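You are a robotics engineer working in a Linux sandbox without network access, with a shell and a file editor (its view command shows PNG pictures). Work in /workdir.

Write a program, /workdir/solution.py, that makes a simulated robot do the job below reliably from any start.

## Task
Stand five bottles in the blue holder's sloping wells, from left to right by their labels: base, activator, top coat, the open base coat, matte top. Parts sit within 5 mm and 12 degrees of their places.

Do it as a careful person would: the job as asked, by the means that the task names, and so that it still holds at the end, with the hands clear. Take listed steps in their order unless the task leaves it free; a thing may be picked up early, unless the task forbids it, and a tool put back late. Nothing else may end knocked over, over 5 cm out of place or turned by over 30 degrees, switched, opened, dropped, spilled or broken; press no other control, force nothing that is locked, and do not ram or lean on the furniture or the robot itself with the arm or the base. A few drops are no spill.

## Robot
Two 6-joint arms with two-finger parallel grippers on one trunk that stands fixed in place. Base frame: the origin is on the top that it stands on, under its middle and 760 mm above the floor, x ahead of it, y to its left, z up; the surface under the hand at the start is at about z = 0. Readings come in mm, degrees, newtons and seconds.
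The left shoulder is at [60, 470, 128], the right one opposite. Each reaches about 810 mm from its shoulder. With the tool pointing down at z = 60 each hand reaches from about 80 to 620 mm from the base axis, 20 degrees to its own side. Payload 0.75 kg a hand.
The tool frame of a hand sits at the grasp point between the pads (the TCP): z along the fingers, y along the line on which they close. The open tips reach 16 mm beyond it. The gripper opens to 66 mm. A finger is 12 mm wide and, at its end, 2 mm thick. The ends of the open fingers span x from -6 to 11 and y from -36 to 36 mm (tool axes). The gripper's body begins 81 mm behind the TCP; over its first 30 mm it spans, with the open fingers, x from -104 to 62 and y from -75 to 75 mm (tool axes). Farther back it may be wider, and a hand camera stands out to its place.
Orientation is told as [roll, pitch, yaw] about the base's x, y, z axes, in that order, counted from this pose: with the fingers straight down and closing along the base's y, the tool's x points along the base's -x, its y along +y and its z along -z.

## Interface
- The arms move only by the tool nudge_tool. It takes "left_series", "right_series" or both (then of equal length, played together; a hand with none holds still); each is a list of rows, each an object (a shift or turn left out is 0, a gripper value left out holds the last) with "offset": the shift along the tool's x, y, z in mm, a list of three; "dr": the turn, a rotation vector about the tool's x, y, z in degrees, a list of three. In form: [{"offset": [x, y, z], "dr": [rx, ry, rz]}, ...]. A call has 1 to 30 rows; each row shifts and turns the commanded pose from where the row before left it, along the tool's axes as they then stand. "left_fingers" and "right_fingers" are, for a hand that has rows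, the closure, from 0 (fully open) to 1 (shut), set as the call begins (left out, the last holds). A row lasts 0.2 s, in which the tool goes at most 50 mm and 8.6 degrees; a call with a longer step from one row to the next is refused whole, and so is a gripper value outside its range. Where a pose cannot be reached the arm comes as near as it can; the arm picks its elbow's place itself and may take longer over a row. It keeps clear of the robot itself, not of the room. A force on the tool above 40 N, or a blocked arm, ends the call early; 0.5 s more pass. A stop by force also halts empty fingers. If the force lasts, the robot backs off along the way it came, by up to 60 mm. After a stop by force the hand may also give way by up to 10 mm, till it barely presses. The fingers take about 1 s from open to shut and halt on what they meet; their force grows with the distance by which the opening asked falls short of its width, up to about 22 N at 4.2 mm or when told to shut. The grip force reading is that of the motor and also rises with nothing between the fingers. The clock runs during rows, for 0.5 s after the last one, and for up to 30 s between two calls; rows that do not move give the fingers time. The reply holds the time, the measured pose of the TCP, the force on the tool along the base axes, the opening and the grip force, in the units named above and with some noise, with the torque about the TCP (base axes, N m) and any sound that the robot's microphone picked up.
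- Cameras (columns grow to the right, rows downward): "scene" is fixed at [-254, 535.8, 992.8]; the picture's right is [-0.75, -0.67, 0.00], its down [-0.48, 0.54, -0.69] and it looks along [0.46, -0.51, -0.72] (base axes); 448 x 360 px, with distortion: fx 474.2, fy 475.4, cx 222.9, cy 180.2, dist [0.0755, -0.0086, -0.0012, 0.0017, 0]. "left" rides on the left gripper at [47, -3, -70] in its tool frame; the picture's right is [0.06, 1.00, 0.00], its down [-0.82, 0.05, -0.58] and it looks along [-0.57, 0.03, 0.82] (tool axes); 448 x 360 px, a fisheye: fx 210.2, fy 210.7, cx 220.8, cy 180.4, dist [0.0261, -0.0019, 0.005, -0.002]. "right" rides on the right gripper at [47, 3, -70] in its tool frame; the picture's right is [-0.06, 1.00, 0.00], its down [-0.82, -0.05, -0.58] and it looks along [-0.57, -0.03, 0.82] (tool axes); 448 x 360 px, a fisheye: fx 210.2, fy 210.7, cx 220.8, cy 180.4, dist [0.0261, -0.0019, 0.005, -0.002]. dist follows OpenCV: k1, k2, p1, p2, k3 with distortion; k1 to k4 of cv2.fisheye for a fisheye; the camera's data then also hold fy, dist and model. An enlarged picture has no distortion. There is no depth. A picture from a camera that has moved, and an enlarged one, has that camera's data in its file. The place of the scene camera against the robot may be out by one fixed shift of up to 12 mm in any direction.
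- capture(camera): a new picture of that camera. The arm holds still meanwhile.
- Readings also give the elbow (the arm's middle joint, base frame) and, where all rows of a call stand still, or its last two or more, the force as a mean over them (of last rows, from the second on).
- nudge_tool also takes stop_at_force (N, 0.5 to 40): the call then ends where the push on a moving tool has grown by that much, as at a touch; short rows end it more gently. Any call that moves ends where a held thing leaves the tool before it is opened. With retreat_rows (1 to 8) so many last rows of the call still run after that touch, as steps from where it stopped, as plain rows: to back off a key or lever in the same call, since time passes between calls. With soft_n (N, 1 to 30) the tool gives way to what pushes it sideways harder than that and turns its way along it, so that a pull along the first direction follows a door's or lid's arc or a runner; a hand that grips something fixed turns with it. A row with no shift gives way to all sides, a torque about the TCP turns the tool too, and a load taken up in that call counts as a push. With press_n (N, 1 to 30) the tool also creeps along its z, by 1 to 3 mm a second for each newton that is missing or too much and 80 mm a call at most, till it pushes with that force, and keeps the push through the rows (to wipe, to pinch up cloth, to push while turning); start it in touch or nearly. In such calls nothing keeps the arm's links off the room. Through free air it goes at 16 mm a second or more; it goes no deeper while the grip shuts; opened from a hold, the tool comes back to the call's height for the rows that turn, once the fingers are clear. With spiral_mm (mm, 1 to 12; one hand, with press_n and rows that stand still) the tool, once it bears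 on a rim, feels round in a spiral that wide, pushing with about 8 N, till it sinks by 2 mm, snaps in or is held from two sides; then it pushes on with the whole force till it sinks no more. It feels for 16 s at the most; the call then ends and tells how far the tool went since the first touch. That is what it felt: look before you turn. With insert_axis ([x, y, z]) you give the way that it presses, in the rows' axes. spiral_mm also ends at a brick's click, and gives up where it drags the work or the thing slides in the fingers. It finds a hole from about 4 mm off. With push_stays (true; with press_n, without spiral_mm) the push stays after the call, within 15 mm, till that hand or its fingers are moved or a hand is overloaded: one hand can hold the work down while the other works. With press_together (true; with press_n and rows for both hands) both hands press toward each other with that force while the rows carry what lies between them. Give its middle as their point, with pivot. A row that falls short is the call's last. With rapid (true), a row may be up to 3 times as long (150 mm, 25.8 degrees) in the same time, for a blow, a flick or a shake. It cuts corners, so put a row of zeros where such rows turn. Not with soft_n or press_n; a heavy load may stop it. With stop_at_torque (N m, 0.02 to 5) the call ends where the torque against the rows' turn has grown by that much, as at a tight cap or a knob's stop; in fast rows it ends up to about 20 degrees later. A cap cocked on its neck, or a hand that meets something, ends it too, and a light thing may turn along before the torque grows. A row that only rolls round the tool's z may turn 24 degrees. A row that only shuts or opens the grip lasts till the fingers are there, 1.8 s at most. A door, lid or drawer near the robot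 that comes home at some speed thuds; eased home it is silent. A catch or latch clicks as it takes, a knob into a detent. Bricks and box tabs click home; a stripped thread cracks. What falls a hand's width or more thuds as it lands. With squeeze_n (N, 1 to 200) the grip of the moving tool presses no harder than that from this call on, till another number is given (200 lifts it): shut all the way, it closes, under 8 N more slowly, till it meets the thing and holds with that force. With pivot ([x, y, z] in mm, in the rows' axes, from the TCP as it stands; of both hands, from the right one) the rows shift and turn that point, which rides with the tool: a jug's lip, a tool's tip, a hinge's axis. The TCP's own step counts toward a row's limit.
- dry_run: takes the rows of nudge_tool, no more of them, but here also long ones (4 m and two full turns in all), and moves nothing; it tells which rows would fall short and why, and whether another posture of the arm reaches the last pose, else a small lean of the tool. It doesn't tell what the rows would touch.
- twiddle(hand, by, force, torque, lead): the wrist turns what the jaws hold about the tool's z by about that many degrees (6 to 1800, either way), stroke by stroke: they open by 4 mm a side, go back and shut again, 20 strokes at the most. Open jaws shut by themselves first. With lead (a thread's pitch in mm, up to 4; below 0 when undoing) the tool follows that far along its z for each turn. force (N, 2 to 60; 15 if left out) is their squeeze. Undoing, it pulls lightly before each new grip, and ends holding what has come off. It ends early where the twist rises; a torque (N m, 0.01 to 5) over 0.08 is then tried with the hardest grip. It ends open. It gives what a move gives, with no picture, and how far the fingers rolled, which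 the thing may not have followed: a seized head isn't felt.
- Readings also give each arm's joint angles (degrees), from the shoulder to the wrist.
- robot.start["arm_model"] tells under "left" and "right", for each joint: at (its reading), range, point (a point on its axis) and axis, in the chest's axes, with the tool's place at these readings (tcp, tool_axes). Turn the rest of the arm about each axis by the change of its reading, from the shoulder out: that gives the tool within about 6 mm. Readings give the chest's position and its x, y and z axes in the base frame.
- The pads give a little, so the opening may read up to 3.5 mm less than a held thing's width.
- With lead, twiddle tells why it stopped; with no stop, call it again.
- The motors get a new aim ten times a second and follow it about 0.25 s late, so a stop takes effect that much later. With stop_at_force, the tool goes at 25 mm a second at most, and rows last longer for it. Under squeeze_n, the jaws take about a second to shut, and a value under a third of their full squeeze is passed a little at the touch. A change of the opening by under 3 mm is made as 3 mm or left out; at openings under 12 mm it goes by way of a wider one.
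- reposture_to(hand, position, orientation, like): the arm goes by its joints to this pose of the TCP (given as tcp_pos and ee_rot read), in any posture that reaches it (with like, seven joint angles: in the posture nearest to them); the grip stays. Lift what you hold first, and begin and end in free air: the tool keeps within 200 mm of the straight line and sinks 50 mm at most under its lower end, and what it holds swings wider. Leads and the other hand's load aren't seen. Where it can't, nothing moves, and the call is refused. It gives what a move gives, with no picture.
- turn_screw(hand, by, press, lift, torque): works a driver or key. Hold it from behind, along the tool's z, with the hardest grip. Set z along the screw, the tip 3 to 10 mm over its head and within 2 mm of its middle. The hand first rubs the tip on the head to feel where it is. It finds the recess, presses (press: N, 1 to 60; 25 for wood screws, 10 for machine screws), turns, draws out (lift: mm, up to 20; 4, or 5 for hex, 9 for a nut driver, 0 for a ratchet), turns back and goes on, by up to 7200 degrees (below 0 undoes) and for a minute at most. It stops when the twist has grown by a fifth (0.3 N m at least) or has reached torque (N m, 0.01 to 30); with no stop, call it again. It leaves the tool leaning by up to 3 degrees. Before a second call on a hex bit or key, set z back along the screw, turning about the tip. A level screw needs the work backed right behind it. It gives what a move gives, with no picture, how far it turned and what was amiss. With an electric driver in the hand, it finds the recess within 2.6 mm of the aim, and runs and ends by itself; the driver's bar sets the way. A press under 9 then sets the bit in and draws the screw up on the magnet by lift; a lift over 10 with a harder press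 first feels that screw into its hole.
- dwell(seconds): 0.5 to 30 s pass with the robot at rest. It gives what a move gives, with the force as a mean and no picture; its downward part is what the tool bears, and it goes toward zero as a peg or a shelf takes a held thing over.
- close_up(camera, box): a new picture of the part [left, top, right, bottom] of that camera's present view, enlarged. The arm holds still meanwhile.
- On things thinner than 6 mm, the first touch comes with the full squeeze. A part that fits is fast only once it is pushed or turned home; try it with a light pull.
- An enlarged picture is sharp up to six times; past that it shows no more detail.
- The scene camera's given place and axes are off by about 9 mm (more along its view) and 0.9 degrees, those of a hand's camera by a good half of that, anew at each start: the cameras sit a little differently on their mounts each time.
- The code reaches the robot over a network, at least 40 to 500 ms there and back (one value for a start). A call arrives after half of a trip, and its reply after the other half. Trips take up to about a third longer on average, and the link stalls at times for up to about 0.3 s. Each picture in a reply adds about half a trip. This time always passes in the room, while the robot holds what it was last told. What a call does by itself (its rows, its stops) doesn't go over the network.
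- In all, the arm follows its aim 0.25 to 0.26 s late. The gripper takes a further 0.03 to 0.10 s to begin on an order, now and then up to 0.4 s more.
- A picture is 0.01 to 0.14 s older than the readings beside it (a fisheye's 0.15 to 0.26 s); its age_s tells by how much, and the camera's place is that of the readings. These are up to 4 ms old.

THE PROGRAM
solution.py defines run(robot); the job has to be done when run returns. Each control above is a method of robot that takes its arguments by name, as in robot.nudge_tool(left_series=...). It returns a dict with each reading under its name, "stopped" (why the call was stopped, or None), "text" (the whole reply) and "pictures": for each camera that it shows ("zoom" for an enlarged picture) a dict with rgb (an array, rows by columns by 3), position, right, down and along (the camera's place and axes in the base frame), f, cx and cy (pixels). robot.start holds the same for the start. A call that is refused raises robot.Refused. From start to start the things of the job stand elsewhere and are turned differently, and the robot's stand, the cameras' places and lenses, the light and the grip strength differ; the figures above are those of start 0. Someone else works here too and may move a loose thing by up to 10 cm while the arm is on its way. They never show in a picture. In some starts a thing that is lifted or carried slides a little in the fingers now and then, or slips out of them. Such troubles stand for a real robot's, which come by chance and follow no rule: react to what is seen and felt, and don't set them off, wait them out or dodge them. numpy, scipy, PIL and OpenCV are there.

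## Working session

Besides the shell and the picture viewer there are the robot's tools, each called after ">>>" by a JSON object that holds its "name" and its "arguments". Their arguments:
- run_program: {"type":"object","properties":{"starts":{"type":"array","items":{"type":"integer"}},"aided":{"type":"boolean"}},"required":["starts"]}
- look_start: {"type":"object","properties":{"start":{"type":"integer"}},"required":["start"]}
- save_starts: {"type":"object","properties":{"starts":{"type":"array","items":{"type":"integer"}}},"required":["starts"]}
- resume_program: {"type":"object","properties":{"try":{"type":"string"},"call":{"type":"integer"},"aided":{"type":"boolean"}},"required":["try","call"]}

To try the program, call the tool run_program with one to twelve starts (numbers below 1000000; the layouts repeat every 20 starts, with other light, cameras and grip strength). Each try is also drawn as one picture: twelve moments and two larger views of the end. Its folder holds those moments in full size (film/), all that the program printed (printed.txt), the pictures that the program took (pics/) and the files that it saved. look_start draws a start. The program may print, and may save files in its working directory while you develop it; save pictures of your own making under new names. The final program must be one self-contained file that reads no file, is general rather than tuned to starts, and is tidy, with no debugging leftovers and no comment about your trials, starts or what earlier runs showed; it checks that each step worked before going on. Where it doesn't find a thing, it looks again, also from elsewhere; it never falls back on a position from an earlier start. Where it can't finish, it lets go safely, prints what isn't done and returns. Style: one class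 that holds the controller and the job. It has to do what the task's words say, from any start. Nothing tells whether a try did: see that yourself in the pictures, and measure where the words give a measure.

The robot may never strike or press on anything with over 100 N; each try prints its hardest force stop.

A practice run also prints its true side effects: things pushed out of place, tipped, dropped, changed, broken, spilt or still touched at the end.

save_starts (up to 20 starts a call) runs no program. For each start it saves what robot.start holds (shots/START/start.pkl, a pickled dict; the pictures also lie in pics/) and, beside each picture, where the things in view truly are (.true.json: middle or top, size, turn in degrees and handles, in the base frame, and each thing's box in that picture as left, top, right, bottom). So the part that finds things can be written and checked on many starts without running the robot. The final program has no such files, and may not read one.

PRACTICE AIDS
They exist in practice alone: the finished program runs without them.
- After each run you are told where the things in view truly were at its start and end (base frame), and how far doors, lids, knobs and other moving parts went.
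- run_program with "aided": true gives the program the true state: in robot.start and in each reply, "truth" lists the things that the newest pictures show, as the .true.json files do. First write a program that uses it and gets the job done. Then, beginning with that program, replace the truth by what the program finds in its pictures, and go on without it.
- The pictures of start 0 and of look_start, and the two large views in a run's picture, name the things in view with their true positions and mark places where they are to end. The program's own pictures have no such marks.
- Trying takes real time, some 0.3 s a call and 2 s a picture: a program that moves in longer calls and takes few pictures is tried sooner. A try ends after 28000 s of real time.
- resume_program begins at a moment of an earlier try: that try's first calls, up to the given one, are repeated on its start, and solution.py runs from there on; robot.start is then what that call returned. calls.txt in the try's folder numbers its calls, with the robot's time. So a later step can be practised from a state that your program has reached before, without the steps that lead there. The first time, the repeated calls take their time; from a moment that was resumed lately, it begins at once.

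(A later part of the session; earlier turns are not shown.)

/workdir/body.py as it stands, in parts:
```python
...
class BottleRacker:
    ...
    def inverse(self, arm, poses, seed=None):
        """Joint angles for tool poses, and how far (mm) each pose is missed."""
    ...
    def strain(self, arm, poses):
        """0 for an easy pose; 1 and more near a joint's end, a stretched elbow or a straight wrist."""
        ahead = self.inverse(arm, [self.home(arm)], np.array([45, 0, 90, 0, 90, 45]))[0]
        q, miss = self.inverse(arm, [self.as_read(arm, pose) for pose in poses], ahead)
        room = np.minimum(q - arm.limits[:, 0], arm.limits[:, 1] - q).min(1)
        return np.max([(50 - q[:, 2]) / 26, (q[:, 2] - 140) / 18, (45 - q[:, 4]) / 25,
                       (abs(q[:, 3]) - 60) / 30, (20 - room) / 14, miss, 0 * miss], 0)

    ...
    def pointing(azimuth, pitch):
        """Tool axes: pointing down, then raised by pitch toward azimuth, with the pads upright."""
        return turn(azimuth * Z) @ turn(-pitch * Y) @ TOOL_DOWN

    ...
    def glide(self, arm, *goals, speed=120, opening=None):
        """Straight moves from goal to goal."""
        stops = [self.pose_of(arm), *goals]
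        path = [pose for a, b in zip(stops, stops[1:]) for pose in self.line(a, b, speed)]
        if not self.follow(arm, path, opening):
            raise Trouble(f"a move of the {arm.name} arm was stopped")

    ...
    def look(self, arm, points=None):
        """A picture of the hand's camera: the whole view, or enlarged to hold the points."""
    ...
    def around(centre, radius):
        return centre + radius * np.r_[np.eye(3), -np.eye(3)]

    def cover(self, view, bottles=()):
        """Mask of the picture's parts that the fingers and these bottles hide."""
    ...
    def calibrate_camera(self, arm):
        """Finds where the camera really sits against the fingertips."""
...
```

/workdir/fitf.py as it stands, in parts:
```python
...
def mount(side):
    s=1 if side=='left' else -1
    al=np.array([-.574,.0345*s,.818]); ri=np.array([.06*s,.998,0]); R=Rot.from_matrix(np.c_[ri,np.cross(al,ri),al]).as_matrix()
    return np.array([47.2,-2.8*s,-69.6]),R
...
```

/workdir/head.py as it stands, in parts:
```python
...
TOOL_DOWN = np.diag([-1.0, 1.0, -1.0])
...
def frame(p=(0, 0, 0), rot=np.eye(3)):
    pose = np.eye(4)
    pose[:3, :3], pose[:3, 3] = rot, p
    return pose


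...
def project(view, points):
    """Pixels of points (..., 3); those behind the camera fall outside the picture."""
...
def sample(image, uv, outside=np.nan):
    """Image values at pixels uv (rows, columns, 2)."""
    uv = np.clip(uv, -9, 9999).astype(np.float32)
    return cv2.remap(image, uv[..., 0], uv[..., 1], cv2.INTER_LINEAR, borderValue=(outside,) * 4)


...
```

>>> {"name": "run_program", "arguments": {"starts": [23,43,63,83,103,123,143,163], "aided": true}}

```text
start 23: the program ran to its end; ended at 192 s after 136 calls; force stops 0; side effects: none; picture: runs/010_start23/film.png
truly, at the start (base frame, mm): dip base bottle middle [223.0, 107.0, 26.0], turned -56.0 degrees; activator bottle middle [209.0, -54.0, 26.0], turned -89.0 degrees; top coat bottle middle [314.0, 133.0, 26.0], turned -70.0 degrees; base coat gel bottle middle [290.0, -162.0, 26.0], turned -82.0 degrees; matte top coat bottle middle [209.0, 25.0, 26.0], turned -62.0 degrees; top coat brush cap middle [314.0, 133.0, 42.0], turned -70.0 degrees; dip base brush cap middle [223.0, 107.0, 42.0], turned -56.0 degrees; lilac powder lid middle [325.0, 225.0, 28.0], turned -75.0 degrees; activator brush cap middle [209.0, -54.0, 42.0], turned -89.0 degrees; lilac powder jar middle [325.0, 225.0, 15.0], turned -75.0 degrees; white powder lid middle [415.0, 235.0, 28.0], turned -65.0 degrees; matte top coat brush cap middle [209.0, 25.0, 40.0], turned -62.0 degrees; white powder jar middle [415.0, 235.0, 15.0], turned -65.0 degrees; buffing block middle [235.0, 265.0, 13.0], turned -102.0 degrees; glitter finger rest middle [319.0, 2.0, 11.0], turned -90.0 degrees; gold-stand nail tip middle [236.0, -216.0, 36.0], turned -28.0 degrees
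truly, at the end (base frame, mm): dip base bottle middle [403.0, 83.0, 35.0], turned -68.0 degrees; activator bottle middle [426.0, 40.0, 35.0], turned -80.0 degrees; top coat bottle middle [402.0, 0.0, 35.0], turned -83.0 degrees; base coat gel bottle middle [426.0, -40.0, 35.0], turned -88.0 degrees; matte top coat bottle middle [403.0, -82.0, 35.0], turned -86.0 degrees; black-stand nail tip middle [326.0, -310.0, 36.0], turned 10.0 degrees; green-stand nail tip middle [311.0, -246.0, 36.0], turned -20.0 degrees; blue-stand nail tip middle [246.0, -335.0, 36.0], turned 5.0 degrees; silver-stand nail tip middle [229.0, -275.0, 36.0], turned -10.0 degrees; lilac powder lid middle [325.0, 225.0, 28.0], turned -75.0 degrees; gold-stand nail tip middle [236.0, -216.0, 36.0], turned -28.0 degrees; buffing block middle [235.0, 265.0, 13.0], turned -102.0 degrees; black tip stand middle [325.0, -310.0, 18.0], turned 10.0 degrees; teal marble ink brush cap middle [435.0, -265.0, 40.0], turned -115.0 degrees; green tip stand middle [310.0, -245.0, 18.0], turned -20.0 degrees; dip tray middle [325.0, 325.0, 8.0], turned -10.0 degrees
truly, parts that move: sanding bit turns from 0 (shut) to 360 (open) degrees: 0 at the start, 0 to 0 on the way, 0 at the end
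left mount [ 3.41 -5.34 -7.56 -0.06 -0.01  0.06]
right mount [-1.26  4.1  -1.44 -0.04 -0.05  0.06]
== dip base bottle
== activator bottle
== top coat bottle
== base coat gel bottle
== matte top coat bottle

start 43: the program ran to its end; ended at 203 s after 144 calls; force stops 0; side effects: none; picture: runs/010_start43/film.png
truly, at the start (base frame, mm): dip base bottle middle [223.0, 107.0, 26.0], turned -56.0 degrees; activator bottle middle [209.0, -54.0, 26.0], turned -89.0 degrees; top coat bottle middle [314.0, 133.0, 26.0], turned -70.0 degrees; base coat gel bottle middle [290.0, -162.0, 26.0], turned -82.0 degrees; matte top coat bottle middle [209.0, 25.0, 26.0], turned -62.0 degrees; top coat brush cap middle [314.0, 133.0, 42.0], turned -70.0 degrees; dip base brush cap middle [223.0, 107.0, 42.0], turned -56.0 degrees; lilac powder lid middle [325.0, 225.0, 28.0], turned -75.0 degrees; base coat gel brush cap middle [334.0, -64.0, 9.0], turned 25.0 degrees; activator brush cap middle [209.0, -54.0, 42.0], turned -89.0 degrees; green-stand nail tip middle [311.0, -246.0, 36.0], turned -20.0 degrees; matte top coat brush cap middle [209.0, 25.0, 40.0], turned -62.0 degrees; lilac powder jar middle [325.0, 225.0, 15.0], turned -75.0 degrees; gold-stand nail tip middle [236.0, -216.0, 36.0], turned -28.0 degrees; white powder lid middle [415.0, 235.0, 28.0], turned -65.0 degrees; teal marble ink brush cap middle [435.0, -265.0, 40.0], turned -115.0 degrees
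truly, at the end (base frame, mm): dip base bottle middle [402.0, 82.0, 35.0], turned -70.0 degrees; activator bottle middle [425.0, 41.0, 35.0], turned -80.0 degrees; top coat bottle middle [402.0, 0.0, 35.0], turned -82.0 degrees; base coat gel bottle middle [425.0, -40.0, 35.0], turned -88.0 degrees; matte top coat bottle middle [402.0, -82.0, 35.0], turned -87.0 degrees; black-stand nail tip middle [326.0, -310.0, 36.0], turned 10.0 degrees; green-stand nail tip middle [311.0, -246.0, 36.0], turned -20.0 degrees; blue-stand nail tip middle [246.0, -335.0, 36.0], turned 5.0 degrees; silver-stand nail tip middle [229.0, -275.0, 36.0], turned -10.0 degrees; lilac powder lid middle [325.0, 225.0, 28.0], turned -75.0 degrees; gold-stand nail tip middle [236.0, -216.0, 36.0], turned -28.0 degrees; buffing block middle [235.0, 265.0, 13.0], turned -102.0 degrees; black tip stand middle [325.0, -310.0, 18.0], turned 10.0 degrees; green tip stand middle [310.0, -245.0, 18.0], turned -20.0 degrees; teal marble ink brush cap middle [435.0, -265.0, 40.0], turned -115.0 degrees; dip tray middle [325.0, 325.0, 8.0], turned -10.0 degrees
truly, parts that move: sanding bit turns from 0 (shut) to 360 (open) degrees: 0 at the start, 0 to 0 on the way, 0 at the end
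left mount [-1.77 -3.81  2.78  0.01 -0.02 -0.02]
right mount [ 1.2  -1.92 -5.49 -0.02 -0.05  0.04]
== dip base bottle
  SLID before -16 [ 2.14  3.88 -0.15] [-1.97 -4.49] share 0.717391304347826 gap 14.8
== activator bottle
== top coat bottle
== base coat gel bottle
== matte top coat bottle

start 63: the program ran to its end; ended at 234 s after 141 calls; force stops 0; side effects: none; picture: runs/010_start63/film.png
truly, at the start (base frame, mm): dip base bottle middle [223.0, 107.0, 26.0], turned -56.0 degrees; activator bottle middle [209.0, -54.0, 26.0], turned -89.0 degrees; top coat bottle middle [314.0, 134.0, 26.0], turned -70.0 degrees; base coat gel bottle middle [290.0, -161.0, 26.0], turned -82.0 degrees; matte top coat bottle middle [209.0, 25.0, 26.0], turned -62.0 degrees; top coat brush cap middle [314.0, 134.0, 42.0], turned -70.0 degrees; lilac powder lid middle [325.0, 225.0, 28.0], turned -75.0 degrees; white powder lid middle [415.0, 235.0, 28.0], turned -65.0 degrees; lilac powder jar middle [325.0, 225.0, 15.0], turned -75.0 degrees; white powder jar middle [415.0, 235.0, 15.0], turned -65.0 degrees; activator brush cap middle [209.0, -54.0, 42.0], turned -89.0 degrees; dip base brush cap middle [223.0, 107.0, 42.0], turned -56.0 degrees; base coat gel brush cap middle [334.0, -64.0, 9.0], turned 25.0 degrees; green-stand nail tip middle [311.0, -245.0, 36.0], turned -20.0 degrees; gold-stand nail tip middle [236.0, -216.0, 36.0], turned -28.0 degrees; dip tray middle [325.0, 325.0, 8.0], turned -10.0 degrees
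truly, at the end (base frame, mm): dip base bottle middle [403.0, 83.0, 35.0], turned -71.0 degrees; activator bottle middle [426.0, 40.0, 35.0], turned -81.0 degrees; top coat bottle middle [402.0, 0.0, 35.0], turned -80.0 degrees; base coat gel bottle middle [425.0, -40.0, 35.0], turned -88.0 degrees; matte top coat bottle middle [402.0, -81.0, 35.0], turned -88.0 degrees; black-stand nail tip middle [326.0, -310.0, 36.0], turned 10.0 degrees; green-stand nail tip middle [311.0, -245.0, 36.0], turned -20.0 degrees; blue-stand nail tip middle [246.0, -335.0, 36.0], turned 5.0 degrees; silver-stand nail tip middle [229.0, -275.0, 36.0], turned -10.0 degrees; lilac powder lid middle [325.0, 225.0, 28.0], turned -75.0 degrees; gold-stand nail tip middle [236.0, -216.0, 36.0], turned -28.0 degrees; buffing block middle [235.0, 265.0, 13.0], turned -102.0 degrees; black tip stand middle [325.0, -310.0, 18.0], turned 10.0 degrees; dip tray middle [325.0, 325.0, 8.0], turned -10.0 degrees; lilac powder jar middle [325.0, 225.0, 15.0], turned -75.0 degrees; green tip stand middle [310.0, -245.0, 18.0], turned -20.0 degrees
truly, parts that move: sanding bit turns from 0 (shut) to 360 (open) degrees: 0 at the start, 0 to 0 on the way, 0 at the end
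left mount [-13.09   6.37   7.78  -0.04  -0.04   0.05]
right mount [ 1.65 -2.93 -2.71  0.03 -0.04 -0.01]
== dip base bottle
== activator bottle
== top coat bottle
== base coat gel bottle
== matte top coat bottle

start 83: the program ran to its end; ended at 225 s after 136 calls; force stops 0; side effects: none; picture: runs/010_start83/film.png
truly, at the start (base frame, mm): dip base bottle middle [223.0, 107.0, 26.0], turned -56.0 degrees; activator bottle middle [209.0, -54.0, 26.0], turned -89.0 degrees; top coat bottle middle [314.0, 133.0, 26.0], turned -70.0 degrees; base coat gel bottle middle [290.0, -162.0, 26.0], turned -82.0 degrees; matte top coat bottle middle [209.0, 25.0, 26.0], turned -62.0 degrees; top coat brush cap middle [314.0, 133.0, 42.0], turned -70.0 degrees; dip base brush cap middle [223.0, 107.0, 42.0], turned -56.0 degrees; activator brush cap middle [209.0, -54.0, 42.0], turned -89.0 degrees; lilac powder lid middle [325.0, 225.0, 28.0], turned -75.0 degrees; matte top coat brush cap middle [209.0, 25.0, 40.0], turned -62.0 degrees; lilac powder jar middle [325.0, 225.0, 15.0], turned -75.0 degrees; white powder lid middle [415.0, 235.0, 28.0], turned -65.0 degrees; base coat gel brush cap middle [334.0, -64.0, 9.0], turned 25.0 degrees; gold-stand nail tip middle [236.0, -216.0, 36.0], turned -28.0 degrees; glitter finger rest middle [319.0, 2.0, 11.0], turned -90.0 degrees; white powder jar middle [415.0, 235.0, 15.0], turned -65.0 degrees
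truly, at the end (base frame, mm): dip base bottle middle [403.0, 82.0, 35.0], turned -71.0 degrees; activator bottle middle [426.0, 40.0, 35.0], turned -81.0 degrees; top coat bottle middle [402.0, 0.0, 35.0], turned -83.0 degrees; base coat gel bottle middle [425.0, -40.0, 35.0], turned -87.0 degrees; matte top coat bottle middle [402.0, -82.0, 35.0], turned -86.0 degrees; black-stand nail tip middle [326.0, -310.0, 36.0], turned 10.0 degrees; green-stand nail tip middle [311.0, -246.0, 36.0], turned -20.0 degrees; blue-stand nail tip middle [246.0, -335.0, 36.0], turned 5.0 degrees; silver-stand nail tip middle [229.0, -275.0, 36.0], turned -10.0 degrees; lilac powder lid middle [325.0, 225.0, 28.0], turned -75.0 degrees; gold-stand nail tip middle [236.0, -216.0, 36.0], turned -28.0 degrees; buffing block middle [235.0, 265.0, 13.0], turned -102.0 degrees; black tip stand middle [325.0, -310.0, 18.0], turned 10.0 degrees; teal marble ink brush cap middle [435.0, -265.0, 40.0], turned -115.0 degrees; green tip stand middle [310.0, -245.0, 18.0], turned -20.0 degrees; dip tray middle [325.0, 325.0, 8.0], turned -10.0 degrees
truly, parts that move: sanding bit turns from 0 (shut) to 360 (open) degrees: 0 at the start, 0 to 0 on the way, 0 at the end
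left mount [-7.14  0.07  2.75 -0.09 -0.04  0.1 ]
right mount [-0.94 -1.99 -3.89 -0.07 -0.04  0.13]
== dip base bottle
== activator bottle
== top coat bottle
== base coat gel bottle
== matte top coat bottle

start 103: the program ran to its end; ended at 194 s after 136 calls; force stops 0; side effects: none; picture: runs/010_start103/film.png
truly, at the start (base frame, mm): dip base bottle middle [223.0, 107.0, 26.0], turned -56.0 degrees; activator bottle middle [209.0, -54.0, 26.0], turned -89.0 degrees; top coat bottle middle [314.0, 133.0, 26.0], turned -70.0 degrees; base coat gel bottle middle [290.0, -162.0, 26.0], turned -82.0 degrees; matte top coat bottle middle [209.0, 25.0, 26.0], turned -62.0 degrees; top coat brush cap middle [314.0, 133.0, 42.0], turned -70.0 degrees; dip base brush cap middle [223.0, 107.0, 42.0], turned -56.0 degrees; activator brush cap middle [209.0, -54.0, 42.0], turned -89.0 degrees; lilac powder lid middle [325.0, 225.0, 28.0], turned -75.0 degrees; matte top coat brush cap middle [209.0, 25.0, 40.0], turned -62.0 degrees; lilac powder jar middle [325.0, 225.0, 15.0], turned -75.0 degrees; white powder lid middle [415.0, 235.0, 28.0], turned -65.0 degrees; base coat gel brush cap middle [334.0, -64.0, 9.0], turned 25.0 degrees; glitter finger rest middle [319.0, 2.0, 11.0], turned -90.0 degrees; gold-stand nail tip middle [236.0, -216.0, 36.0], turned -28.0 degrees; white powder jar middle [415.0, 235.0, 15.0], turned -65.0 degrees
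truly, at the end (base frame, mm): dip base bottle middle [401.0, 82.0, 35.0], turned -70.0 degrees; activator bottle middle [424.0, 41.0, 35.0], turned -80.0 degrees; top coat bottle middle [401.0, 0.0, 35.0], turned -83.0 degrees; base coat gel bottle middle [425.0, -40.0, 35.0], turned -88.0 degrees; matte top coat bottle middle [402.0, -82.0, 35.0], turned -85.0 degrees; black-stand nail tip middle [326.0, -310.0, 36.0], turned 10.0 degrees; green-stand nail tip middle [311.0, -246.0, 36.0], turned -20.0 degrees; blue-stand nail tip middle [246.0, -335.0, 36.0], turned 5.0 degrees; silver-stand nail tip middle [229.0, -275.0, 36.0], turned -10.0 degrees; lilac powder lid middle [325.0, 225.0, 28.0], turned -75.0 degrees; gold-stand nail tip middle [236.0, -216.0, 36.0], turned -28.0 degrees; buffing block middle [235.0, 265.0, 13.0], turned -102.0 degrees; black tip stand middle [325.0, -310.0, 18.0], turned 10.0 degrees; dip tray middle [325.0, 325.0, 8.0], turned -10.0 degrees; teal marble ink brush cap middle [435.0, -265.0, 40.0], turned -115.0 degrees; lilac powder jar middle [325.0, 225.0, 15.0], turned -75.0 degrees
truly, parts that move: sanding bit turns from 0 (shut) to 360 (open) degrees: 0 at the start, 0 to 0 on the way, 0 at the end
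left mount [-2.85 -2.43 -4.35 -0.01 -0.05 -0.03]
right mount [-3.2  -1.46  2.95 -0.14 -0.04  0.23]
== dip base bottle
== activator bottle
== top coat bottle
== base coat gel bottle
== matte top coat bottle

start 123: the program ran to its end; ended at 232 s after 143 calls; force stops 0; side effects: none; picture: runs/010_start123/film.png
truly, at the start (base frame, mm): dip base bottle middle [223.0, 107.0, 26.0], turned -56.0 degrees; activator bottle middle [209.0, -54.0, 26.0], turned -89.0 degrees; top coat bottle middle [314.0, 133.0, 26.0], turned -70.0 degrees; base coat gel bottle middle [290.0, -162.0, 26.0], turned -82.0 degrees; matte top coat bottle middle [209.0, 25.0, 26.0], turned -62.0 degrees; top coat brush cap middle [314.0, 133.0, 42.0], turned -70.0 degrees; dip base brush cap middle [223.0, 107.0, 42.0], turned -56.0 degrees; green-stand nail tip middle [311.0, -246.0, 36.0], turned -20.0 degrees; lilac powder lid middle [325.0, 225.0, 28.0], turned -75.0 degrees; gold-stand nail tip middle [236.0, -216.0, 36.0], turned -28.0 degrees; activator brush cap middle [209.0, -54.0, 42.0], turned -89.0 degrees; lilac powder jar middle [325.0, 225.0, 15.0], turned -75.0 degrees; base coat gel brush cap middle [334.0, -64.0, 9.0], turned 25.0 degrees; teal marble ink brush cap middle [435.0, -265.0, 40.0], turned -115.0 degrees; matte top coat brush cap middle [209.0, 25.0, 40.0], turned -62.0 degrees; green tip stand middle [310.0, -245.0, 18.0], turned -20.0 degrees
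truly, at the end (base frame, mm): dip base bottle middle [402.0, 82.0, 35.0], turned -70.0 degrees; activator bottle middle [425.0, 40.0, 35.0], turned -79.0 degrees; top coat bottle middle [401.0, 0.0, 35.0], turned -82.0 degrees; base coat gel bottle middle [425.0, -40.0, 35.0], turned -88.0 degrees; matte top coat bottle middle [402.0, -82.0, 35.0], turned -84.0 degrees; black-stand nail tip middle [326.0, -310.0, 36.0], turned 10.0 degrees; green-stand nail tip middle [311.0, -246.0, 36.0], turned -20.0 degrees; blue-stand nail tip middle [246.0, -335.0, 36.0], turned 5.0 degrees; silver-stand nail tip middle [229.0, -275.0, 36.0], turned -10.0 degrees; lilac powder lid middle [325.0, 225.0, 28.0], turned -75.0 degrees; gold-stand nail tip middle [236.0, -216.0, 36.0], turned -28.0 degrees; buffing block middle [235.0, 265.0, 13.0], turned -102.0 degrees; black tip stand middle [325.0, -310.0, 18.0], turned 10.0 degrees; green tip stand middle [310.0, -245.0, 18.0], turned -20.0 degrees; teal marble ink brush cap middle [435.0, -265.0, 40.0], turned -115.0 degrees; dip tray middle [325.0, 325.0, 8.0], turned -10.0 degrees
truly, parts that move: sanding bit turns from 0 (shut) to 360 (open) degrees: 0 at the start, 0 to 0 on the way, 0 at the end
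left mount [-2.73  5.69 -2.43 -0.01 -0.04 -0.03]
right mount [-4.69  2.2  -0.99 -0.1  -0.03  0.15]
== dip base bottle
== activator bottle
== top coat bottle
== base coat gel bottle
== matte top coat bottle

start 143: the program ran to its end; ended at 187 s after 135 calls; force stops 0; side effects: none; picture: runs/010_start143/film.png
truly, at the start (base frame, mm): dip base bottle middle [223.0, 107.0, 26.0], turned -56.0 degrees; activator bottle middle [209.0, -54.0, 26.0], turned -89.0 degrees; top coat bottle middle [314.0, 133.0, 26.0], turned -70.0 degrees; base coat gel bottle middle [290.0, -162.0, 26.0], turned -82.0 degrees; matte top coat bottle middle [209.0, 25.0, 26.0], turned -62.0 degrees; top coat brush cap middle [314.0, 133.0, 42.0], turned -70.0 degrees; dip base brush cap middle [223.0, 107.0, 42.0], turned -56.0 degrees; green-stand nail tip middle [311.0, -246.0, 36.0], turned -20.0 degrees; gold-stand nail tip middle [236.0, -216.0, 36.0], turned -28.0 degrees; activator brush cap middle [209.0, -54.0, 42.0], turned -89.0 degrees; lilac powder lid middle [325.0, 225.0, 28.0], turned -75.0 degrees; base coat gel brush cap middle [334.0, -64.0, 9.0], turned 25.0 degrees; teal marble ink brush cap middle [435.0, -265.0, 40.0], turned -115.0 degrees; green tip stand middle [310.0, -245.0, 18.0], turned -20.0 degrees; lilac powder jar middle [325.0, 225.0, 15.0], turned -75.0 degrees; gold tip stand middle [235.0, -215.0, 18.0], turned -28.0 degrees
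truly, at the end (base frame, mm): dip base bottle middle [401.0, 82.0, 35.0], turned -70.0 degrees; activator bottle middle [424.0, 41.0, 35.0], turned -79.0 degrees; top coat bottle middle [401.0, 0.0, 35.0], turned -74.0 degrees; base coat gel bottle middle [425.0, -40.0, 35.0], turned -88.0 degrees; matte top coat bottle middle [402.0, -82.0, 35.0], turned -85.0 degrees; black-stand nail tip middle [326.0, -310.0, 36.0], turned 10.0 degrees; green-stand nail tip middle [311.0, -246.0, 36.0], turned -20.0 degrees; blue-stand nail tip middle [246.0, -335.0, 36.0], turned 5.0 degrees; silver-stand nail tip middle [229.0, -275.0, 36.0], turned -10.0 degrees; lilac powder lid middle [325.0, 225.0, 28.0], turned -75.0 degrees; gold-stand nail tip middle [236.0, -216.0, 36.0], turned -28.0 degrees; buffing block middle [235.0, 265.0, 13.0], turned -102.0 degrees; black tip stand middle [325.0, -310.0, 18.0], turned 10.0 degrees; teal marble ink brush cap middle [435.0, -265.0, 40.0], turned -115.0 degrees; green tip stand middle [310.0, -245.0, 18.0], turned -20.0 degrees; dip tray middle [325.0, 325.0, 8.0], turned -10.0 degrees
truly, parts that move: sanding bit turns from 0 (shut) to 360 (open) degrees: 0 at the start, 0 to 0 on the way, 0 at the end
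left mount [-3.44 -0.43 10.28  0.04 -0.04 -0.08]
right mount [ 0.95  1.73 -2.21 -0.18 -0.03  0.25]
== dip base bottle
== activator bottle
  SLID before -16 [ 4.97 -1.85 -2.89] [-2.26  0.88] share 0.8586956521739131 gap 14.9
== top coat bottle
== base coat gel bottle
== matte top coat bottle

start 163: the program ran to its end; ended at 217 s after 137 calls; force stops 0; side effects: none; picture: runs/010_start163/film.png
truly, at the start (base frame, mm): dip base bottle middle [223.0, 107.0, 26.0], turned -56.0 degrees; activator bottle middle [209.0, -54.0, 26.0], turned -89.0 degrees; top coat bottle middle [314.0, 133.0, 26.0], turned -70.0 degrees; base coat gel bottle middle [290.0, -162.0, 26.0], turned -82.0 degrees; matte top coat bottle middle [209.0, 25.0, 26.0], turned -62.0 degrees; top coat brush cap middle [314.0, 133.0, 42.0], turned -70.0 degrees; dip base brush cap middle [223.0, 107.0, 42.0], turned -56.0 degrees; lilac powder lid middle [325.0, 225.0, 28.0], turned -75.0 degrees; matte top coat brush cap middle [209.0, 25.0, 40.0], turned -62.0 degrees; lilac powder jar middle [325.0, 225.0, 15.0], turned -75.0 degrees; white powder lid middle [415.0, 235.0, 28.0], turned -65.0 degrees; glitter finger rest middle [319.0, 2.0, 11.0], turned -90.0 degrees; hexagon bottle holder middle [412.0, 0.0, 15.0], turned -90.0 degrees; white powder jar middle [415.0, 235.0, 15.0], turned -65.0 degrees; activator brush cap middle [209.0, -54.0, 42.0], turned -89.0 degrees; green-stand nail tip middle [311.0, -246.0, 36.0], turned -20.0 degrees
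truly, at the end (base frame, mm): dip base bottle middle [402.0, 82.0, 35.0], turned -70.0 degrees; activator bottle middle [425.0, 41.0, 35.0], turned -81.0 degrees; top coat bottle middle [401.0, 0.0, 35.0], turned -82.0 degrees; base coat gel bottle middle [424.0, -40.0, 35.0], turned -88.0 degrees; matte top coat bottle middle [401.0, -82.0, 35.0], turned -91.0 degrees; black-stand nail tip middle [326.0, -310.0, 36.0], turned 10.0 degrees; green-stand nail tip middle [311.0, -246.0, 36.0], turned -20.0 degrees; blue-stand nail tip middle [246.0, -335.0, 36.0], turned 5.0 degrees; silver-stand nail tip middle [229.0, -275.0, 36.0], turned -10.0 degrees; lilac powder lid middle [325.0, 225.0, 28.0], turned -75.0 degrees; gold-stand nail tip middle [236.0, -216.0, 36.0], turned -28.0 degrees; buffing block middle [235.0, 265.0, 13.0], turned -102.0 degrees; black tip stand middle [325.0, -310.0, 18.0], turned 10.0 degrees; teal marble ink brush cap middle [435.0, -265.0, 40.0], turned -115.0 degrees; green tip stand middle [310.0, -245.0, 18.0], turned -20.0 degrees; dip tray middle [325.0, 325.0, 8.0], turned -10.0 degrees
truly, parts that move: sanding bit turns from 0 (shut) to 360 (open) degrees: 0 at the start, 0 to 0 on the way, 0 at the end
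left mount [-2.44  2.9   5.78 -0.12 -0.03  0.15]
right mount [ 0.68  5.41 -3.2  -0.11 -0.04  0.18]
== dip base bottle
== activator bottle
== top coat bottle
== base coat gel bottle
== matte top coat bottle
```

```bash
cd /workdir && cat > t2.py <<'E'
import pickle,json,glob,numpy as np
exec(open('head.py').read()+open('body.py').read())
np.set_printoptions(suppress=True,linewidth=200,precision=2)
for s in range(20):
    T={}
    for f in glob.glob(f'shots/{s}/pics/*.true.json'):
        for t in json.load(open(f))['things']: T[t['name']]=t
    h=T.get('hexagon bottle holder'); st=pickle.load(open(f'shots/{s}/start.pkl','rb'))
    print(s,h and h['centre'][:2],[ (int(T[n]['centre'][0]),int(T[n]['centre'][1])) for n in ('dip base bottle','activator bottle','top coat bottle','base coat gel bottle','matte top coat bottle') if n in T], np.array(st['left_tcp_pos']).round(),np.array(st['right_tcp_pos']).round())
J=BottleRacker(Record(start=st))
L=J.arms[0]
for p,az,pi in (((240,370,210),0,0),((210,130,220),0,10),((300,130,200),-10,25),((280,300,200),-70,15),((220,300,220),10,10),((380,280,200),-110,15),((200,130,200),0,20)):
    P=frame(p,J.pointing(az,pi)); print(p,az,pi,J.strain(L,[P]),J.inverse(L,[P])[0])
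E
python3 t2.py
```

```text
0 None [(239, 78), (220, -52), (313, 149), (294, -140), (212, 1)] [369. 194. 218.] [ 331. -121.  217.]
1 None [(218, 113), (222, -78), (309, 154), (290, -150), (215, 6)] [308. 173. 249.] [ 335. -111.  252.]
2 None [(222, 105), (211, -49), (313, 150), (283, -140), (212, 33)] [319. 151. 217.] [ 326. -137.  251.]
3 [412.0, 0.0] [(223, 107), (209, -54), (314, 133), (290, -162), (209, 25)] [325. 137. 241.] [ 336. -107.  217.]
4 None [(230, 68), (217, -130), (307, 85), (294, -190), (213, -45)] [345.  73. 216.] [ 311. -166.  239.]
5 None [(242, 112), (224, -65), (319, 148), (293, -152), (202, -8)] [330. 123. 217.] [ 338. -100.  216.]
6 None [(214, 89), (205, -77), (318, 143), (296, -147), (202, 1)] [371. 190. 218.] [ 329. -128.  218.]
7 [412.0, 100.0] [(221, 181), (206, 17), (314, 243), (264, -51), (212, 114)] [312. 279. 326.] [352. -32. 216.]
8 None [(234, 50), (222, -97), (318, 105), (279, -195), (210, -16)] [332. 118. 217.] [ 319. -149.  217.]
9 None [(240, 116), (208, -58), (319, 148), (275, -153), (211, 15)] [361. 210. 218.] [ 319. -151.  239.]
10 [412.0, -100.0] [(219, 8), (220, -162), (304, 49), (282, -220), (217, -88)] [287.  21. 216.] [ 279. -217.  303.]
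11 None [(238, 37), (223, -117), (310, 89), (266, -194), (207, -47)] [344.  74. 216.] [ 369. -192.  218.]
12 None [(239, 73), (202, -68), (301, 131), (283, -160), (213, 15)] [331. 121. 269.] [275. -87. 274.]
13 [412.0, -100.0] [(213, -24), (210, -162), (310, 50), (287, -254), (204, -105)] [349.  49. 216.] [ 270. -228.  325.]
14 None [(224, 95), (202, -54), (313, 126), (294, -140), (207, 14)] [321. 146. 218.] [ 319. -153.  238.]
15 [412.0, 0.0] [(214, 78), (217, -79), (298, 142), (290, -152), (203, -2)] [332. 117. 251.] [273. -91. 278.]
16 None [(212, 114), (208, -58), (303, 142), (279, -158), (218, 10)] [324. 140. 217.] [ 337. -103.  217.]
17 None [(245, 90), (223, -76), (319, 148), (292, -146), (207, 21)] [312. 166. 254.] [ 324. -140.  217.]
18 [412.0, 0.0] [(233, 94), (214, -62), (319, 148), (294, -140), (214, 35)] [315. 158. 280.] [340. -95. 217.]
19 None [(244, -9), (219, -167), (291, 52), (294, -240), (203, -101)] [346.  63. 216.] [ 368. -308.  218.]
(240, 370, 210) 0 0 [0.] [[ 29.05 -29.08 120.85   0.02  88.27  29.01]]
(210, 130, 220) 0 10 [0.02] [[71.25 -0.04 92.19 -9.46 84.69 71.82]]
(300, 130, 200) -10 25 [0.] [[ 64.25   1.01  97.77 -21.75  67.54  60.16]]
(280, 300, 200) -70 15 [0.] [[ 30.98 -22.91 119.5    9.84  71.93 -41.18]]
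(220, 300, 220) 10 10 [0.] [[ 54.42 -27.06 118.09  -9.01  84.69  64.87]]
(380, 280, 200) -110 15 [0.] [[ 22.73   1.62  94.72  15.05  83.16 -89.05]]
(200, 130, 200) 0 20 [0.] [[ 78.08  -1.73  99.74 -19.93  78.41  81.46]]
```

```bash
cd /workdir && cat > exp3.py <<'E'
def exp(J,robot):
    T={t['name']:t for t in robot.start['truth']}
    def upd():
        for t in robot.log[-1][2].get('truth',[]): T[t['name']]=t
    out=[]
    def keep(tag,v):
        upd(); d=dict(vars(v)); a=d.pop('arm'); d.pop('dbg',0); d.update(tag=tag,side=a.name,gap=a.gap,mount=a.mount.copy(),read=a.read.copy(),rgb=v.rgb.astype(np.float16)); out.append(d)
    park=lambda a: frame([240,370*a.side,210],TOOL_DOWN)
    for a in J.arms:
        J.glide(a,park(a),speed=200); J.calibrate_camera(a)
    for a in J.arms:
        for k,(p,az,pi) in enumerate((((220,300,220),10,10),((210,130,220),0,10),((300,130,200),-10,25),((280,300,200),-70,15))):
            J.glide(a,frame(np.array(p)*[1,a.side,1],J.pointing(az*a.side,pi)),speed=200)
            v=J.look(a); keep(f'S{k}',v)
            if k==0: continue
            for nm,t in list(T.items()):
                c=np.array([*t['centre'][:2],35.])
                if (nm.endswith('bottle') and 'holder' not in nm and (k==2)==('ink' in nm)) or (k==2 and 'holder' in nm):
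                    uv=project(v,c[None])
                    if sample(J.cover(v),uv[None],1.0)[0,0]<.5 and np.linalg.norm(c-v.pose[:3,3])<520:
                        keep(f'S{k} {nm}',J.look(a,J.around(c,130 if 'holder' in nm else 62)))
        J.glide(a,park(a),speed=200)
    pickle.dump((out,T),open('views.pkl','wb')); robot.log=robot.log[:1]
E
cat head.py body.py dev2.py exp3.py > solution.py; python3 -c "import solution; print(solution.run)"
```

```text
<function run at 0x7fa393fbe3e0>
```

>>> {"name": "run_program", "arguments": {"starts": [27,33,24,39,37,21], "aided": true}}

```text
start 27: the program ran to its end; ended at 52 s after 37 calls; force stops 0; side effects: none; picture: runs/011_start27/film.png
truly, at the start (base frame, mm): dip base bottle middle [221.0, 181.0, 26.0], turned -45.0 degrees; activator bottle middle [206.0, 17.0, 26.0], turned -94.0 degrees; top coat bottle middle [314.0, 243.0, 26.0], turned -61.0 degrees; base coat gel bottle middle [264.0, -52.0, 26.0], turned -97.0 degrees; matte top coat bottle middle [212.0, 114.0, 26.0], turned -85.0 degrees; activator brush cap middle [206.0, 17.0, 42.0], turned -94.0 degrees; matte top coat brush cap middle [212.0, 114.0, 40.0], turned -85.0 degrees; base coat gel brush cap middle [330.0, 32.0, 9.0], turned 11.0 degrees; gold-stand nail tip middle [236.0, -116.0, 36.0], turned -28.0 degrees; glitter finger rest middle [319.0, 102.0, 11.0], turned -90.0 degrees; green-stand nail tip middle [311.0, -146.0, 36.0], turned -20.0 degrees; dip base brush cap middle [221.0, 181.0, 42.0], turned -45.0 degrees; gold tip stand middle [235.0, -115.0, 18.0], turned -28.0 degrees; hexagon bottle holder middle [412.0, 100.0, 15.0], turned -90.0 degrees; green tip stand middle [310.0, -145.0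, 18.0], turned -20.0 degrees; silver-stand nail tip middle [229.0, -175.0, 36.0], turned -10.0 degrees
truly, at the end (base frame, mm): dip base bottle middle [221.0, 181.0, 26.0], turned -45.0 degrees; activator bottle middle [206.0, 17.0, 26.0], turned -94.0 degrees; top coat bottle middle [314.0, 243.0, 26.0], turned -61.0 degrees; base coat gel bottle middle [264.0, -52.0, 26.0], turned -97.0 degrees; matte top coat bottle middle [212.0, 114.0, 26.0], turned -85.0 degrees; buffing block middle [235.0, 365.0, 13.0], turned -102.0 degrees; lilac powder lid middle [325.0, 325.0, 28.0], turned -75.0 degrees; top coat brush cap middle [314.0, 243.0, 42.0], turned -61.0 degrees; nail art brush middle [215.0, -356.0, 4.0], turned 86.0 degrees; lilac powder jar middle [325.0, 325.0, 15.0], turned -75.0 degrees; blue-stand nail tip middle [246.0, -235.0, 36.0], turned 5.0 degrees; dip tray middle [325.0, 425.0, 8.0], turned -10.0 degrees; dip base brush cap middle [221.0, 181.0, 42.0], turned -45.0 degrees; blue tip stand middle [245.0, -235.0, 18.0], turned 5.0 degrees; black-stand nail tip middle [326.0, -210.0, 36.0], turned 10.0 degrees; white powder lid middle [415.0, 335.0, 28.0], turned -65.0 degrees

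start 33: the program ran to its end; ended at 32 s after 36 calls; force stops 0; side effects: none; picture: runs/011_start33/film.png
truly, at the start (base frame, mm): dip base bottle middle [213.0, -24.0, 26.0], turned -52.0 degrees; activator bottle middle [210.0, -162.0, 26.0], turned -90.0 degrees; top coat bottle middle [310.0, 50.0, 26.0], turned -65.0 degrees; base coat gel bottle middle [287.0, -254.0, 26.0], turned -90.0 degrees; matte top coat bottle middle [204.0, -105.0, 26.0], turned -62.0 degrees; dust collector switch middle [483.0, 394.0, 73.0], turned to -12.0 degrees (shut -12.0, open 12.0); drill switch middle [315.0, 432.0, 34.0], slid to -0.0 (shut 0.0, open 8.0); cordless nail drill middle [315.0, 420.0, 23.0], turned -90.0 degrees; drill cradle middle [315.0, 420.0, 11.0], turned -90.0 degrees; sanding bit middle [315.0, 341.0, 23.0], turned to 0.0 degrees (shut 0.0, open 360.0); nail dust collector middle [565.0, 460.0, 35.0], turned -90.0 degrees; collector fan middle [582.0, 460.0, 41.0], turned to -0.0 degrees (shut 0.0, open 360.0); dusting brush middle [412.0, 302.0, 10.0], turned 83.0 degrees; activator brush cap middle [210.0, -162.0, 42.0], turned -90.0 degrees; matte top coat brush cap middle [204.0, -105.0, 40.0], turned -62.0 degrees; gold-stand nail tip middle [236.0, -316.0, 36.0], turned -28.0 degrees
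truly, at the end (base frame, mm): dip base bottle middle [213.0, -24.0, 26.0], turned -52.0 degrees; activator bottle middle [210.0, -162.0, 26.0], turned -90.0 degrees; top coat bottle middle [310.0, 50.0, 26.0], turned -65.0 degrees; base coat gel bottle middle [287.0, -254.0, 26.0], turned -90.0 degrees; matte top coat bottle middle [204.0, -105.0, 26.0], turned -62.0 degrees; silver-stand nail tip middle [229.0, -375.0, 36.0], turned -10.0 degrees; gold-stand nail tip middle [236.0, -316.0, 36.0], turned -28.0 degrees; blue-stand nail tip middle [246.0, -435.0, 36.0], turned 5.0 degrees; green-stand nail tip middle [311.0, -346.0, 36.0], turned -20.0 degrees; black-stand nail tip middle [326.0, -410.0, 36.0], turned 10.0 degrees; silver tip stand middle [228.0, -375.0, 18.0], turned -10.0 degrees; drill switch middle [315.0, 432.0, 34.0], slid to -0.0 (shut 0.0, open 8.0); sanding bit middle [315.0, 341.0, 23.0], turned to 0.0 degrees (shut 0.0, open 360.0); gold tip stand middle [235.0, -315.0, 18.0], turned -28.0 degrees; blue tip stand middle [245.0, -435.0, 18.0], turned 5.0 degrees; cordless nail drill middle [315.0, 420.0, 23.0], turned -90.0 degrees
truly, parts that move: dust collector switch turns from -12 (shut) to 12 (open) degrees: -12 at the start, -12 to -12 on the way, -12 at the end; drill switch slides from 0 (shut) to 8 (open) mm: -0 at the start, -0 to -0 on the way, -0 at the end; sanding bit turns from 0 (shut) to 360 (open) degrees: 0 at the start, 0 to 0 on the way, 0 at the end; collector fan turns from 0 (shut) to 360 (open) degrees: -0 at the start, -0 to -0 on the way, -0 at the end

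start 24: the program ran to its end; ended at 38 s after 37 calls; force stops 0; side effects: none; picture: runs/011_start24/film.png
truly, at the start (base frame, mm): dip base bottle middle [230.0, 68.0, 26.0], turned -53.0 degrees; activator bottle middle [217.0, -130.0, 26.0], turned -96.0 degrees; top coat bottle middle [307.0, 85.0, 26.0], turned -69.0 degrees; base coat gel bottle middle [294.0, -190.0, 26.0], turned -93.0 degrees; matte top coat bottle middle [213.0, -45.0, 26.0], turned -70.0 degrees; top coat brush cap middle [307.0, 85.0, 42.0], turned -69.0 degrees; dip base brush cap middle [230.0, 68.0, 42.0], turned -53.0 degrees; lilac powder lid middle [325.0, 175.0, 28.0], turned -75.0 degrees; matte top coat brush cap middle [213.0, -45.0, 40.0], turned -70.0 degrees; white powder lid middle [415.0, 185.0, 28.0], turned -65.0 degrees; glitter finger rest middle [319.0, -48.0, 11.0], turned -90.0 degrees; lilac powder jar middle [325.0, 175.0, 15.0], turned -75.0 degrees; hexagon bottle holder middle [412.0, -50.0, 15.0], turned -90.0 degrees; activator brush cap middle [217.0, -130.0, 42.0], turned -96.0 degrees; white powder jar middle [415.0, 185.0, 15.0], turned -65.0 degrees; base coat gel brush cap middle [354.0, -102.0, 9.0], turned 14.0 degrees
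truly, at the end (base frame, mm): dip base bottle middle [230.0, 68.0, 26.0], turned -53.0 degrees; activator bottle middle [217.0, -130.0, 26.0], turned -96.0 degrees; top coat bottle middle [307.0, 85.0, 26.0], turned -69.0 degrees; base coat gel bottle middle [294.0, -190.0, 26.0], turned -93.0 degrees; matte top coat bottle middle [213.0, -45.0, 26.0], turned -70.0 degrees; blue-stand nail tip middle [246.0, -385.0, 36.0], turned 5.0 degrees; silver-stand nail tip middle [229.0, -325.0, 36.0], turned -10.0 degrees; black-stand nail tip middle [326.0, -360.0, 36.0], turned 10.0 degrees; sanding bit middle [315.0, 391.0, 23.0], turned to 0.0 degrees (shut 0.0, open 360.0); blue tip stand middle [245.0, -385.0, 18.0], turned 5.0 degrees; green-stand nail tip middle [311.0, -296.0, 36.0], turned -20.0 degrees; gold-stand nail tip middle [236.0, -266.0, 36.0], turned -28.0 degrees; emery board middle [215.0, 380.0, 2.0], turned -87.0 degrees; silver tip stand middle [228.0, -325.0, 18.0], turned -10.0 degrees; black tip stand middle [325.0, -360.0, 18.0], turned 10.0 degrees; cordless nail drill middle [315.0, 470.0, 23.0], turned -90.0 degrees
truly, parts that move: sanding bit turns from 0 (shut) to 360 (open) degrees: 0 at the start, 0 to 0 on the way, 0 at the end; drill switch slides from 0 (shut) to 8 (open) mm: -0 at the start, -0 to -0 on the way, -0 at the end

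start 39: the program ran to its end; ended at 50 s after 40 calls; force stops 0; side effects: none; picture: runs/011_start39/film.png
truly, at the start (base frame, mm): dip base bottle middle [244.0, -9.0, 26.0], turned -50.0 degrees; activator bottle middle [219.0, -167.0, 26.0], turned -98.0 degrees; top coat bottle middle [291.0, 52.0, 26.0], turned -50.0 degrees; base coat gel bottle middle [294.0, -240.0, 26.0], turned -93.0 degrees; matte top coat bottle middle [203.0, -102.0, 26.0], turned -58.0 degrees; top coat brush cap middle [291.0, 52.0, 42.0], turned -50.0 degrees; dip base brush cap middle [244.0, -9.0, 42.0], turned -50.0 degrees; lilac powder lid middle [325.0, 125.0, 28.0], turned -75.0 degrees; white powder lid middle [415.0, 135.0, 28.0], turned -65.0 degrees; lilac powder jar middle [325.0, 125.0, 15.0], turned -75.0 degrees; white powder jar middle [415.0, 135.0, 15.0], turned -65.0 degrees; glitter finger rest middle [319.0, -98.0, 11.0], turned -90.0 degrees; buffing block middle [235.0, 165.0, 13.0], turned -102.0 degrees; hexagon bottle holder middle [412.0, -100.0, 15.0], turned -90.0 degrees; matte top coat brush cap middle [203.0, -102.0, 40.0], turned -58.0 degrees; dip tray middle [325.0, 225.0, 8.0], turned -10.0 degrees
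truly, at the end (base frame, mm): dip base bottle middle [244.0, -9.0, 26.0], turned -50.0 degrees; activator bottle middle [219.0, -167.0, 26.0], turned -98.0 degrees; top coat bottle middle [291.0, 52.0, 26.0], turned -50.0 degrees; base coat gel bottle middle [294.0, -240.0, 26.0], turned -93.0 degrees; matte top coat bottle middle [203.0, -102.0, 26.0], turned -58.0 degrees; silver-stand nail tip middle [229.0, -375.0, 36.0], turned -10.0 degrees; blue-stand nail tip middle [246.0, -435.0, 36.0], turned 5.0 degrees; gold-stand nail tip middle [236.0, -316.0, 36.0], turned -28.0 degrees; green-stand nail tip middle [311.0, -346.0, 36.0], turned -20.0 degrees; black-stand nail tip middle [326.0, -410.0, 36.0], turned 10.0 degrees; drill switch middle [315.0, 432.0, 34.0], slid to -0.0 (shut 0.0, open 8.0); silver tip stand middle [228.0, -375.0, 18.0], turned -10.0 degrees; sanding bit middle [315.0, 341.0, 23.0], turned to 0.0 degrees (shut 0.0, open 360.0); cordless nail drill middle [315.0, 420.0, 23.0], turned -90.0 degrees; blue tip stand middle [245.0, -435.0, 18.0], turned 5.0 degrees; gold tip stand middle [235.0, -315.0, 18.0], turned -28.0 degrees
truly, parts that move: drill switch slides from 0 (shut) to 8 (open) mm: -0 at the start, -0 to -0 on the way, -0 at the end; sanding bit turns from 0 (shut) to 360 (open) degrees: 0 at the start, 0 to 0 on the way, 0 at the end; dust collector switch turns from -12 (shut) to 12 (open) degrees: -12 at the start, -12 to -12 on the way, -12 at the end

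start 37: the program ran to its end; ended at 43 s after 35 calls; force stops 0; side effects: none; picture: runs/011_start37/film.png
truly, at the start (base frame, mm): dip base bottle middle [245.0, 90.0, 26.0], turned -58.0 degrees; activator bottle middle [223.0, -76.0, 26.0], turned -88.0 degrees; top coat bottle middle [319.0, 148.0, 26.0], turned -58.0 degrees; base coat gel bottle middle [292.0, -146.0, 26.0], turned -89.0 degrees; matte top coat bottle middle [207.0, 21.0, 26.0], turned -65.0 degrees; top coat brush cap middle [319.0, 148.0, 42.0], turned -58.0 degrees; dip base brush cap middle [245.0, 90.0, 42.0], turned -58.0 degrees; green-stand nail tip middle [311.0, -246.0, 36.0], turned -20.0 degrees; activator brush cap middle [223.0, -76.0, 42.0], turned -88.0 degrees; lilac powder lid middle [325.0, 225.0, 28.0], turned -75.0 degrees; gold-stand nail tip middle [236.0, -216.0, 36.0], turned -28.0 degrees; lilac powder jar middle [325.0, 225.0, 15.0], turned -75.0 degrees; teal marble ink brush cap middle [435.0, -265.0, 40.0], turned -115.0 degrees; green tip stand middle [310.0, -245.0, 18.0], turned -20.0 degrees; matte top coat brush cap middle [207.0, 21.0, 40.0], turned -65.0 degrees; base coat gel brush cap middle [347.0, -55.0, 9.0], turned 18.0 degrees
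truly, at the end (base frame, mm): dip base bottle middle [245.0, 90.0, 26.0], turned -58.0 degrees; activator bottle middle [223.0, -76.0, 26.0], turned -88.0 degrees; top coat bottle middle [319.0, 148.0, 26.0], turned -58.0 degrees; base coat gel bottle middle [292.0, -146.0, 26.0], turned -89.0 degrees; matte top coat bottle middle [207.0, 21.0, 26.0], turned -65.0 degrees; blue-stand nail tip middle [246.0, -335.0, 36.0], turned 5.0 degrees; silver-stand nail tip middle [229.0, -275.0, 36.0], turned -10.0 degrees; black-stand nail tip middle [326.0, -310.0, 36.0], turned 10.0 degrees; blue tip stand middle [245.0, -335.0, 18.0], turned 5.0 degrees; emery board middle [215.0, 430.0, 2.0], turned -87.0 degrees; buffing block middle [235.0, 265.0, 13.0], turned -102.0 degrees; silver tip stand middle [228.0, -275.0, 18.0], turned -10.0 degrees; green-stand nail tip middle [311.0, -246.0, 36.0], turned -20.0 degrees; nail art brush middle [215.0, -456.0, 4.0], turned 86.0 degrees; dip tray middle [325.0, 325.0, 8.0], turned -10.0 degrees; black tip stand middle [325.0, -310.0, 18.0], turned 10.0 degrees
truly, parts that move: sanding bit turns from 0 (shut) to 360 (open) degrees: 0 at the start, 0 to 0 on the way, 0 at the end

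start 21: the program ran to its end; ended at 49 s after 34 calls; force stops 0; side effects: none; picture: runs/011_start21/film.png
truly, at the start (base frame, mm): dip base bottle middle [218.0, 113.0, 26.0], turned -41.0 degrees; activator bottle middle [222.0, -78.0, 26.0], turned -112.0 degrees; top coat bottle middle [309.0, 154.0, 26.0], turned -62.0 degrees; base coat gel bottle middle [290.0, -150.0, 26.0], turned -89.0 degrees; matte top coat bottle middle [215.0, 6.0, 26.0], turned -57.0 degrees; top coat brush cap middle [309.0, 154.0, 42.0], turned -62.0 degrees; lilac powder lid middle [325.0, 225.0, 28.0], turned -75.0 degrees; white powder lid middle [415.0, 235.0, 28.0], turned -65.0 degrees; activator brush cap middle [222.0, -78.0, 42.0], turned -112.0 degrees; lilac powder jar middle [325.0, 225.0, 15.0], turned -75.0 degrees; white powder jar middle [415.0, 235.0, 15.0], turned -65.0 degrees; base coat gel brush cap middle [345.0, -58.0, 9.0], turned 18.0 degrees; green-stand nail tip middle [311.0, -246.0, 36.0], turned -20.0 degrees; gold-stand nail tip middle [236.0, -216.0, 36.0], turned -28.0 degrees; teal marble ink brush cap middle [435.0, -265.0, 40.0], turned -115.0 degrees; matte top coat brush cap middle [215.0, 6.0, 40.0], turned -57.0 degrees
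truly, at the end (base frame, mm): dip base bottle middle [218.0, 113.0, 26.0], turned -41.0 degrees; activator bottle middle [222.0, -78.0, 26.0], turned -112.0 degrees; top coat bottle middle [309.0, 154.0, 26.0], turned -62.0 degrees; base coat gel bottle middle [290.0, -150.0, 26.0], turned -89.0 degrees; matte top coat bottle middle [215.0, 6.0, 26.0], turned -57.0 degrees; blue-stand nail tip middle [246.0, -335.0, 36.0], turned 5.0 degrees; silver-stand nail tip middle [229.0, -275.0, 36.0], turned -10.0 degrees; black-stand nail tip middle [326.0, -310.0, 36.0], turned 10.0 degrees; blue tip stand middle [245.0, -335.0, 18.0], turned 5.0 degrees; sanding bit middle [315.0, 441.0, 23.0], turned to 0.0 degrees (shut 0.0, open 360.0); emery board middle [215.0, 430.0, 2.0], turned -87.0 degrees; silver tip stand middle [228.0, -275.0, 18.0], turned -10.0 degrees; buffing block middle [235.0, 265.0, 13.0], turned -102.0 degrees; green-stand nail tip middle [311.0, -246.0, 36.0], turned -20.0 degrees; dip tray middle [325.0, 325.0, 8.0], turned -10.0 degrees; nail art brush middle [215.0, -456.0, 4.0], turned 86.0 degrees
truly, parts that move: sanding bit turns from 0 (shut) to 360 (open) degrees: 0 at the start, 0 to 0 on the way, 0 at the end
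```

```bash
cd /workdir && cat > off.py <<'E'
import pickle,glob,sys,time,json
exec(open('head.py').read()+open('body.py').read())
np.set_printoptions(suppress=True,linewidth=200,precision=2)
st0=pickle.load(open('shots/3/start.pkl','rb'))
J=BottleRacker(Record(start=st0))
def load(path):
    out,T=pickle.load(open(path,'rb')); V=[]
    for d in out:
        v=Record(**d); v.rgb=v.rgb.astype(np.float32); v.arm=Record(gap=v.gap,mount=v.mount,read=v.read,name=v.side); V.append(v)
    return V,T
def img(v): return np.clip(v.rgb[...,::-1],0,255).astype(np.uint8).copy()
def grid(ims,cols,path,scale=1):
    h=max(i.shape[0] for i in ims); w=max(i.shape[1] for i in ims); rows=-(-len(ims)//cols)
    G=np.zeros((h*rows,w*cols,3),np.uint8)
    for k,i in enumerate(ims):
        if i.ndim==2: i=cv2.cvtColor(i,cv2.COLOR_GRAY2BGR)
        G[k//cols*h:k//cols*h+i.shape[0],k%cols*w:k%cols*w+i.shape[1]]=i
    cv2.imwrite(path,cv2.resize(G,None,fx=scale,fy=scale,interpolation=cv2.INTER_AREA))
def txt(i,s,y=14): cv2.putText(i,s,(2,y),0,.45,(0,255,0),1,cv2.LINE_AA); return i
E
cat > t3.py <<'E'
exec(open('off.py').read())
ims=[]
for s in (27,33):
    V,T=load(f'runs/011_start{s}/views.pkl')
    ims+=[txt(img(v),f'{s} {v.side} {v.tag}') for v in V if len(v.tag)==2]
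grid(ims,4,'v/a.png',1)
E
python3 t3.py
```

```text
(no output)
```

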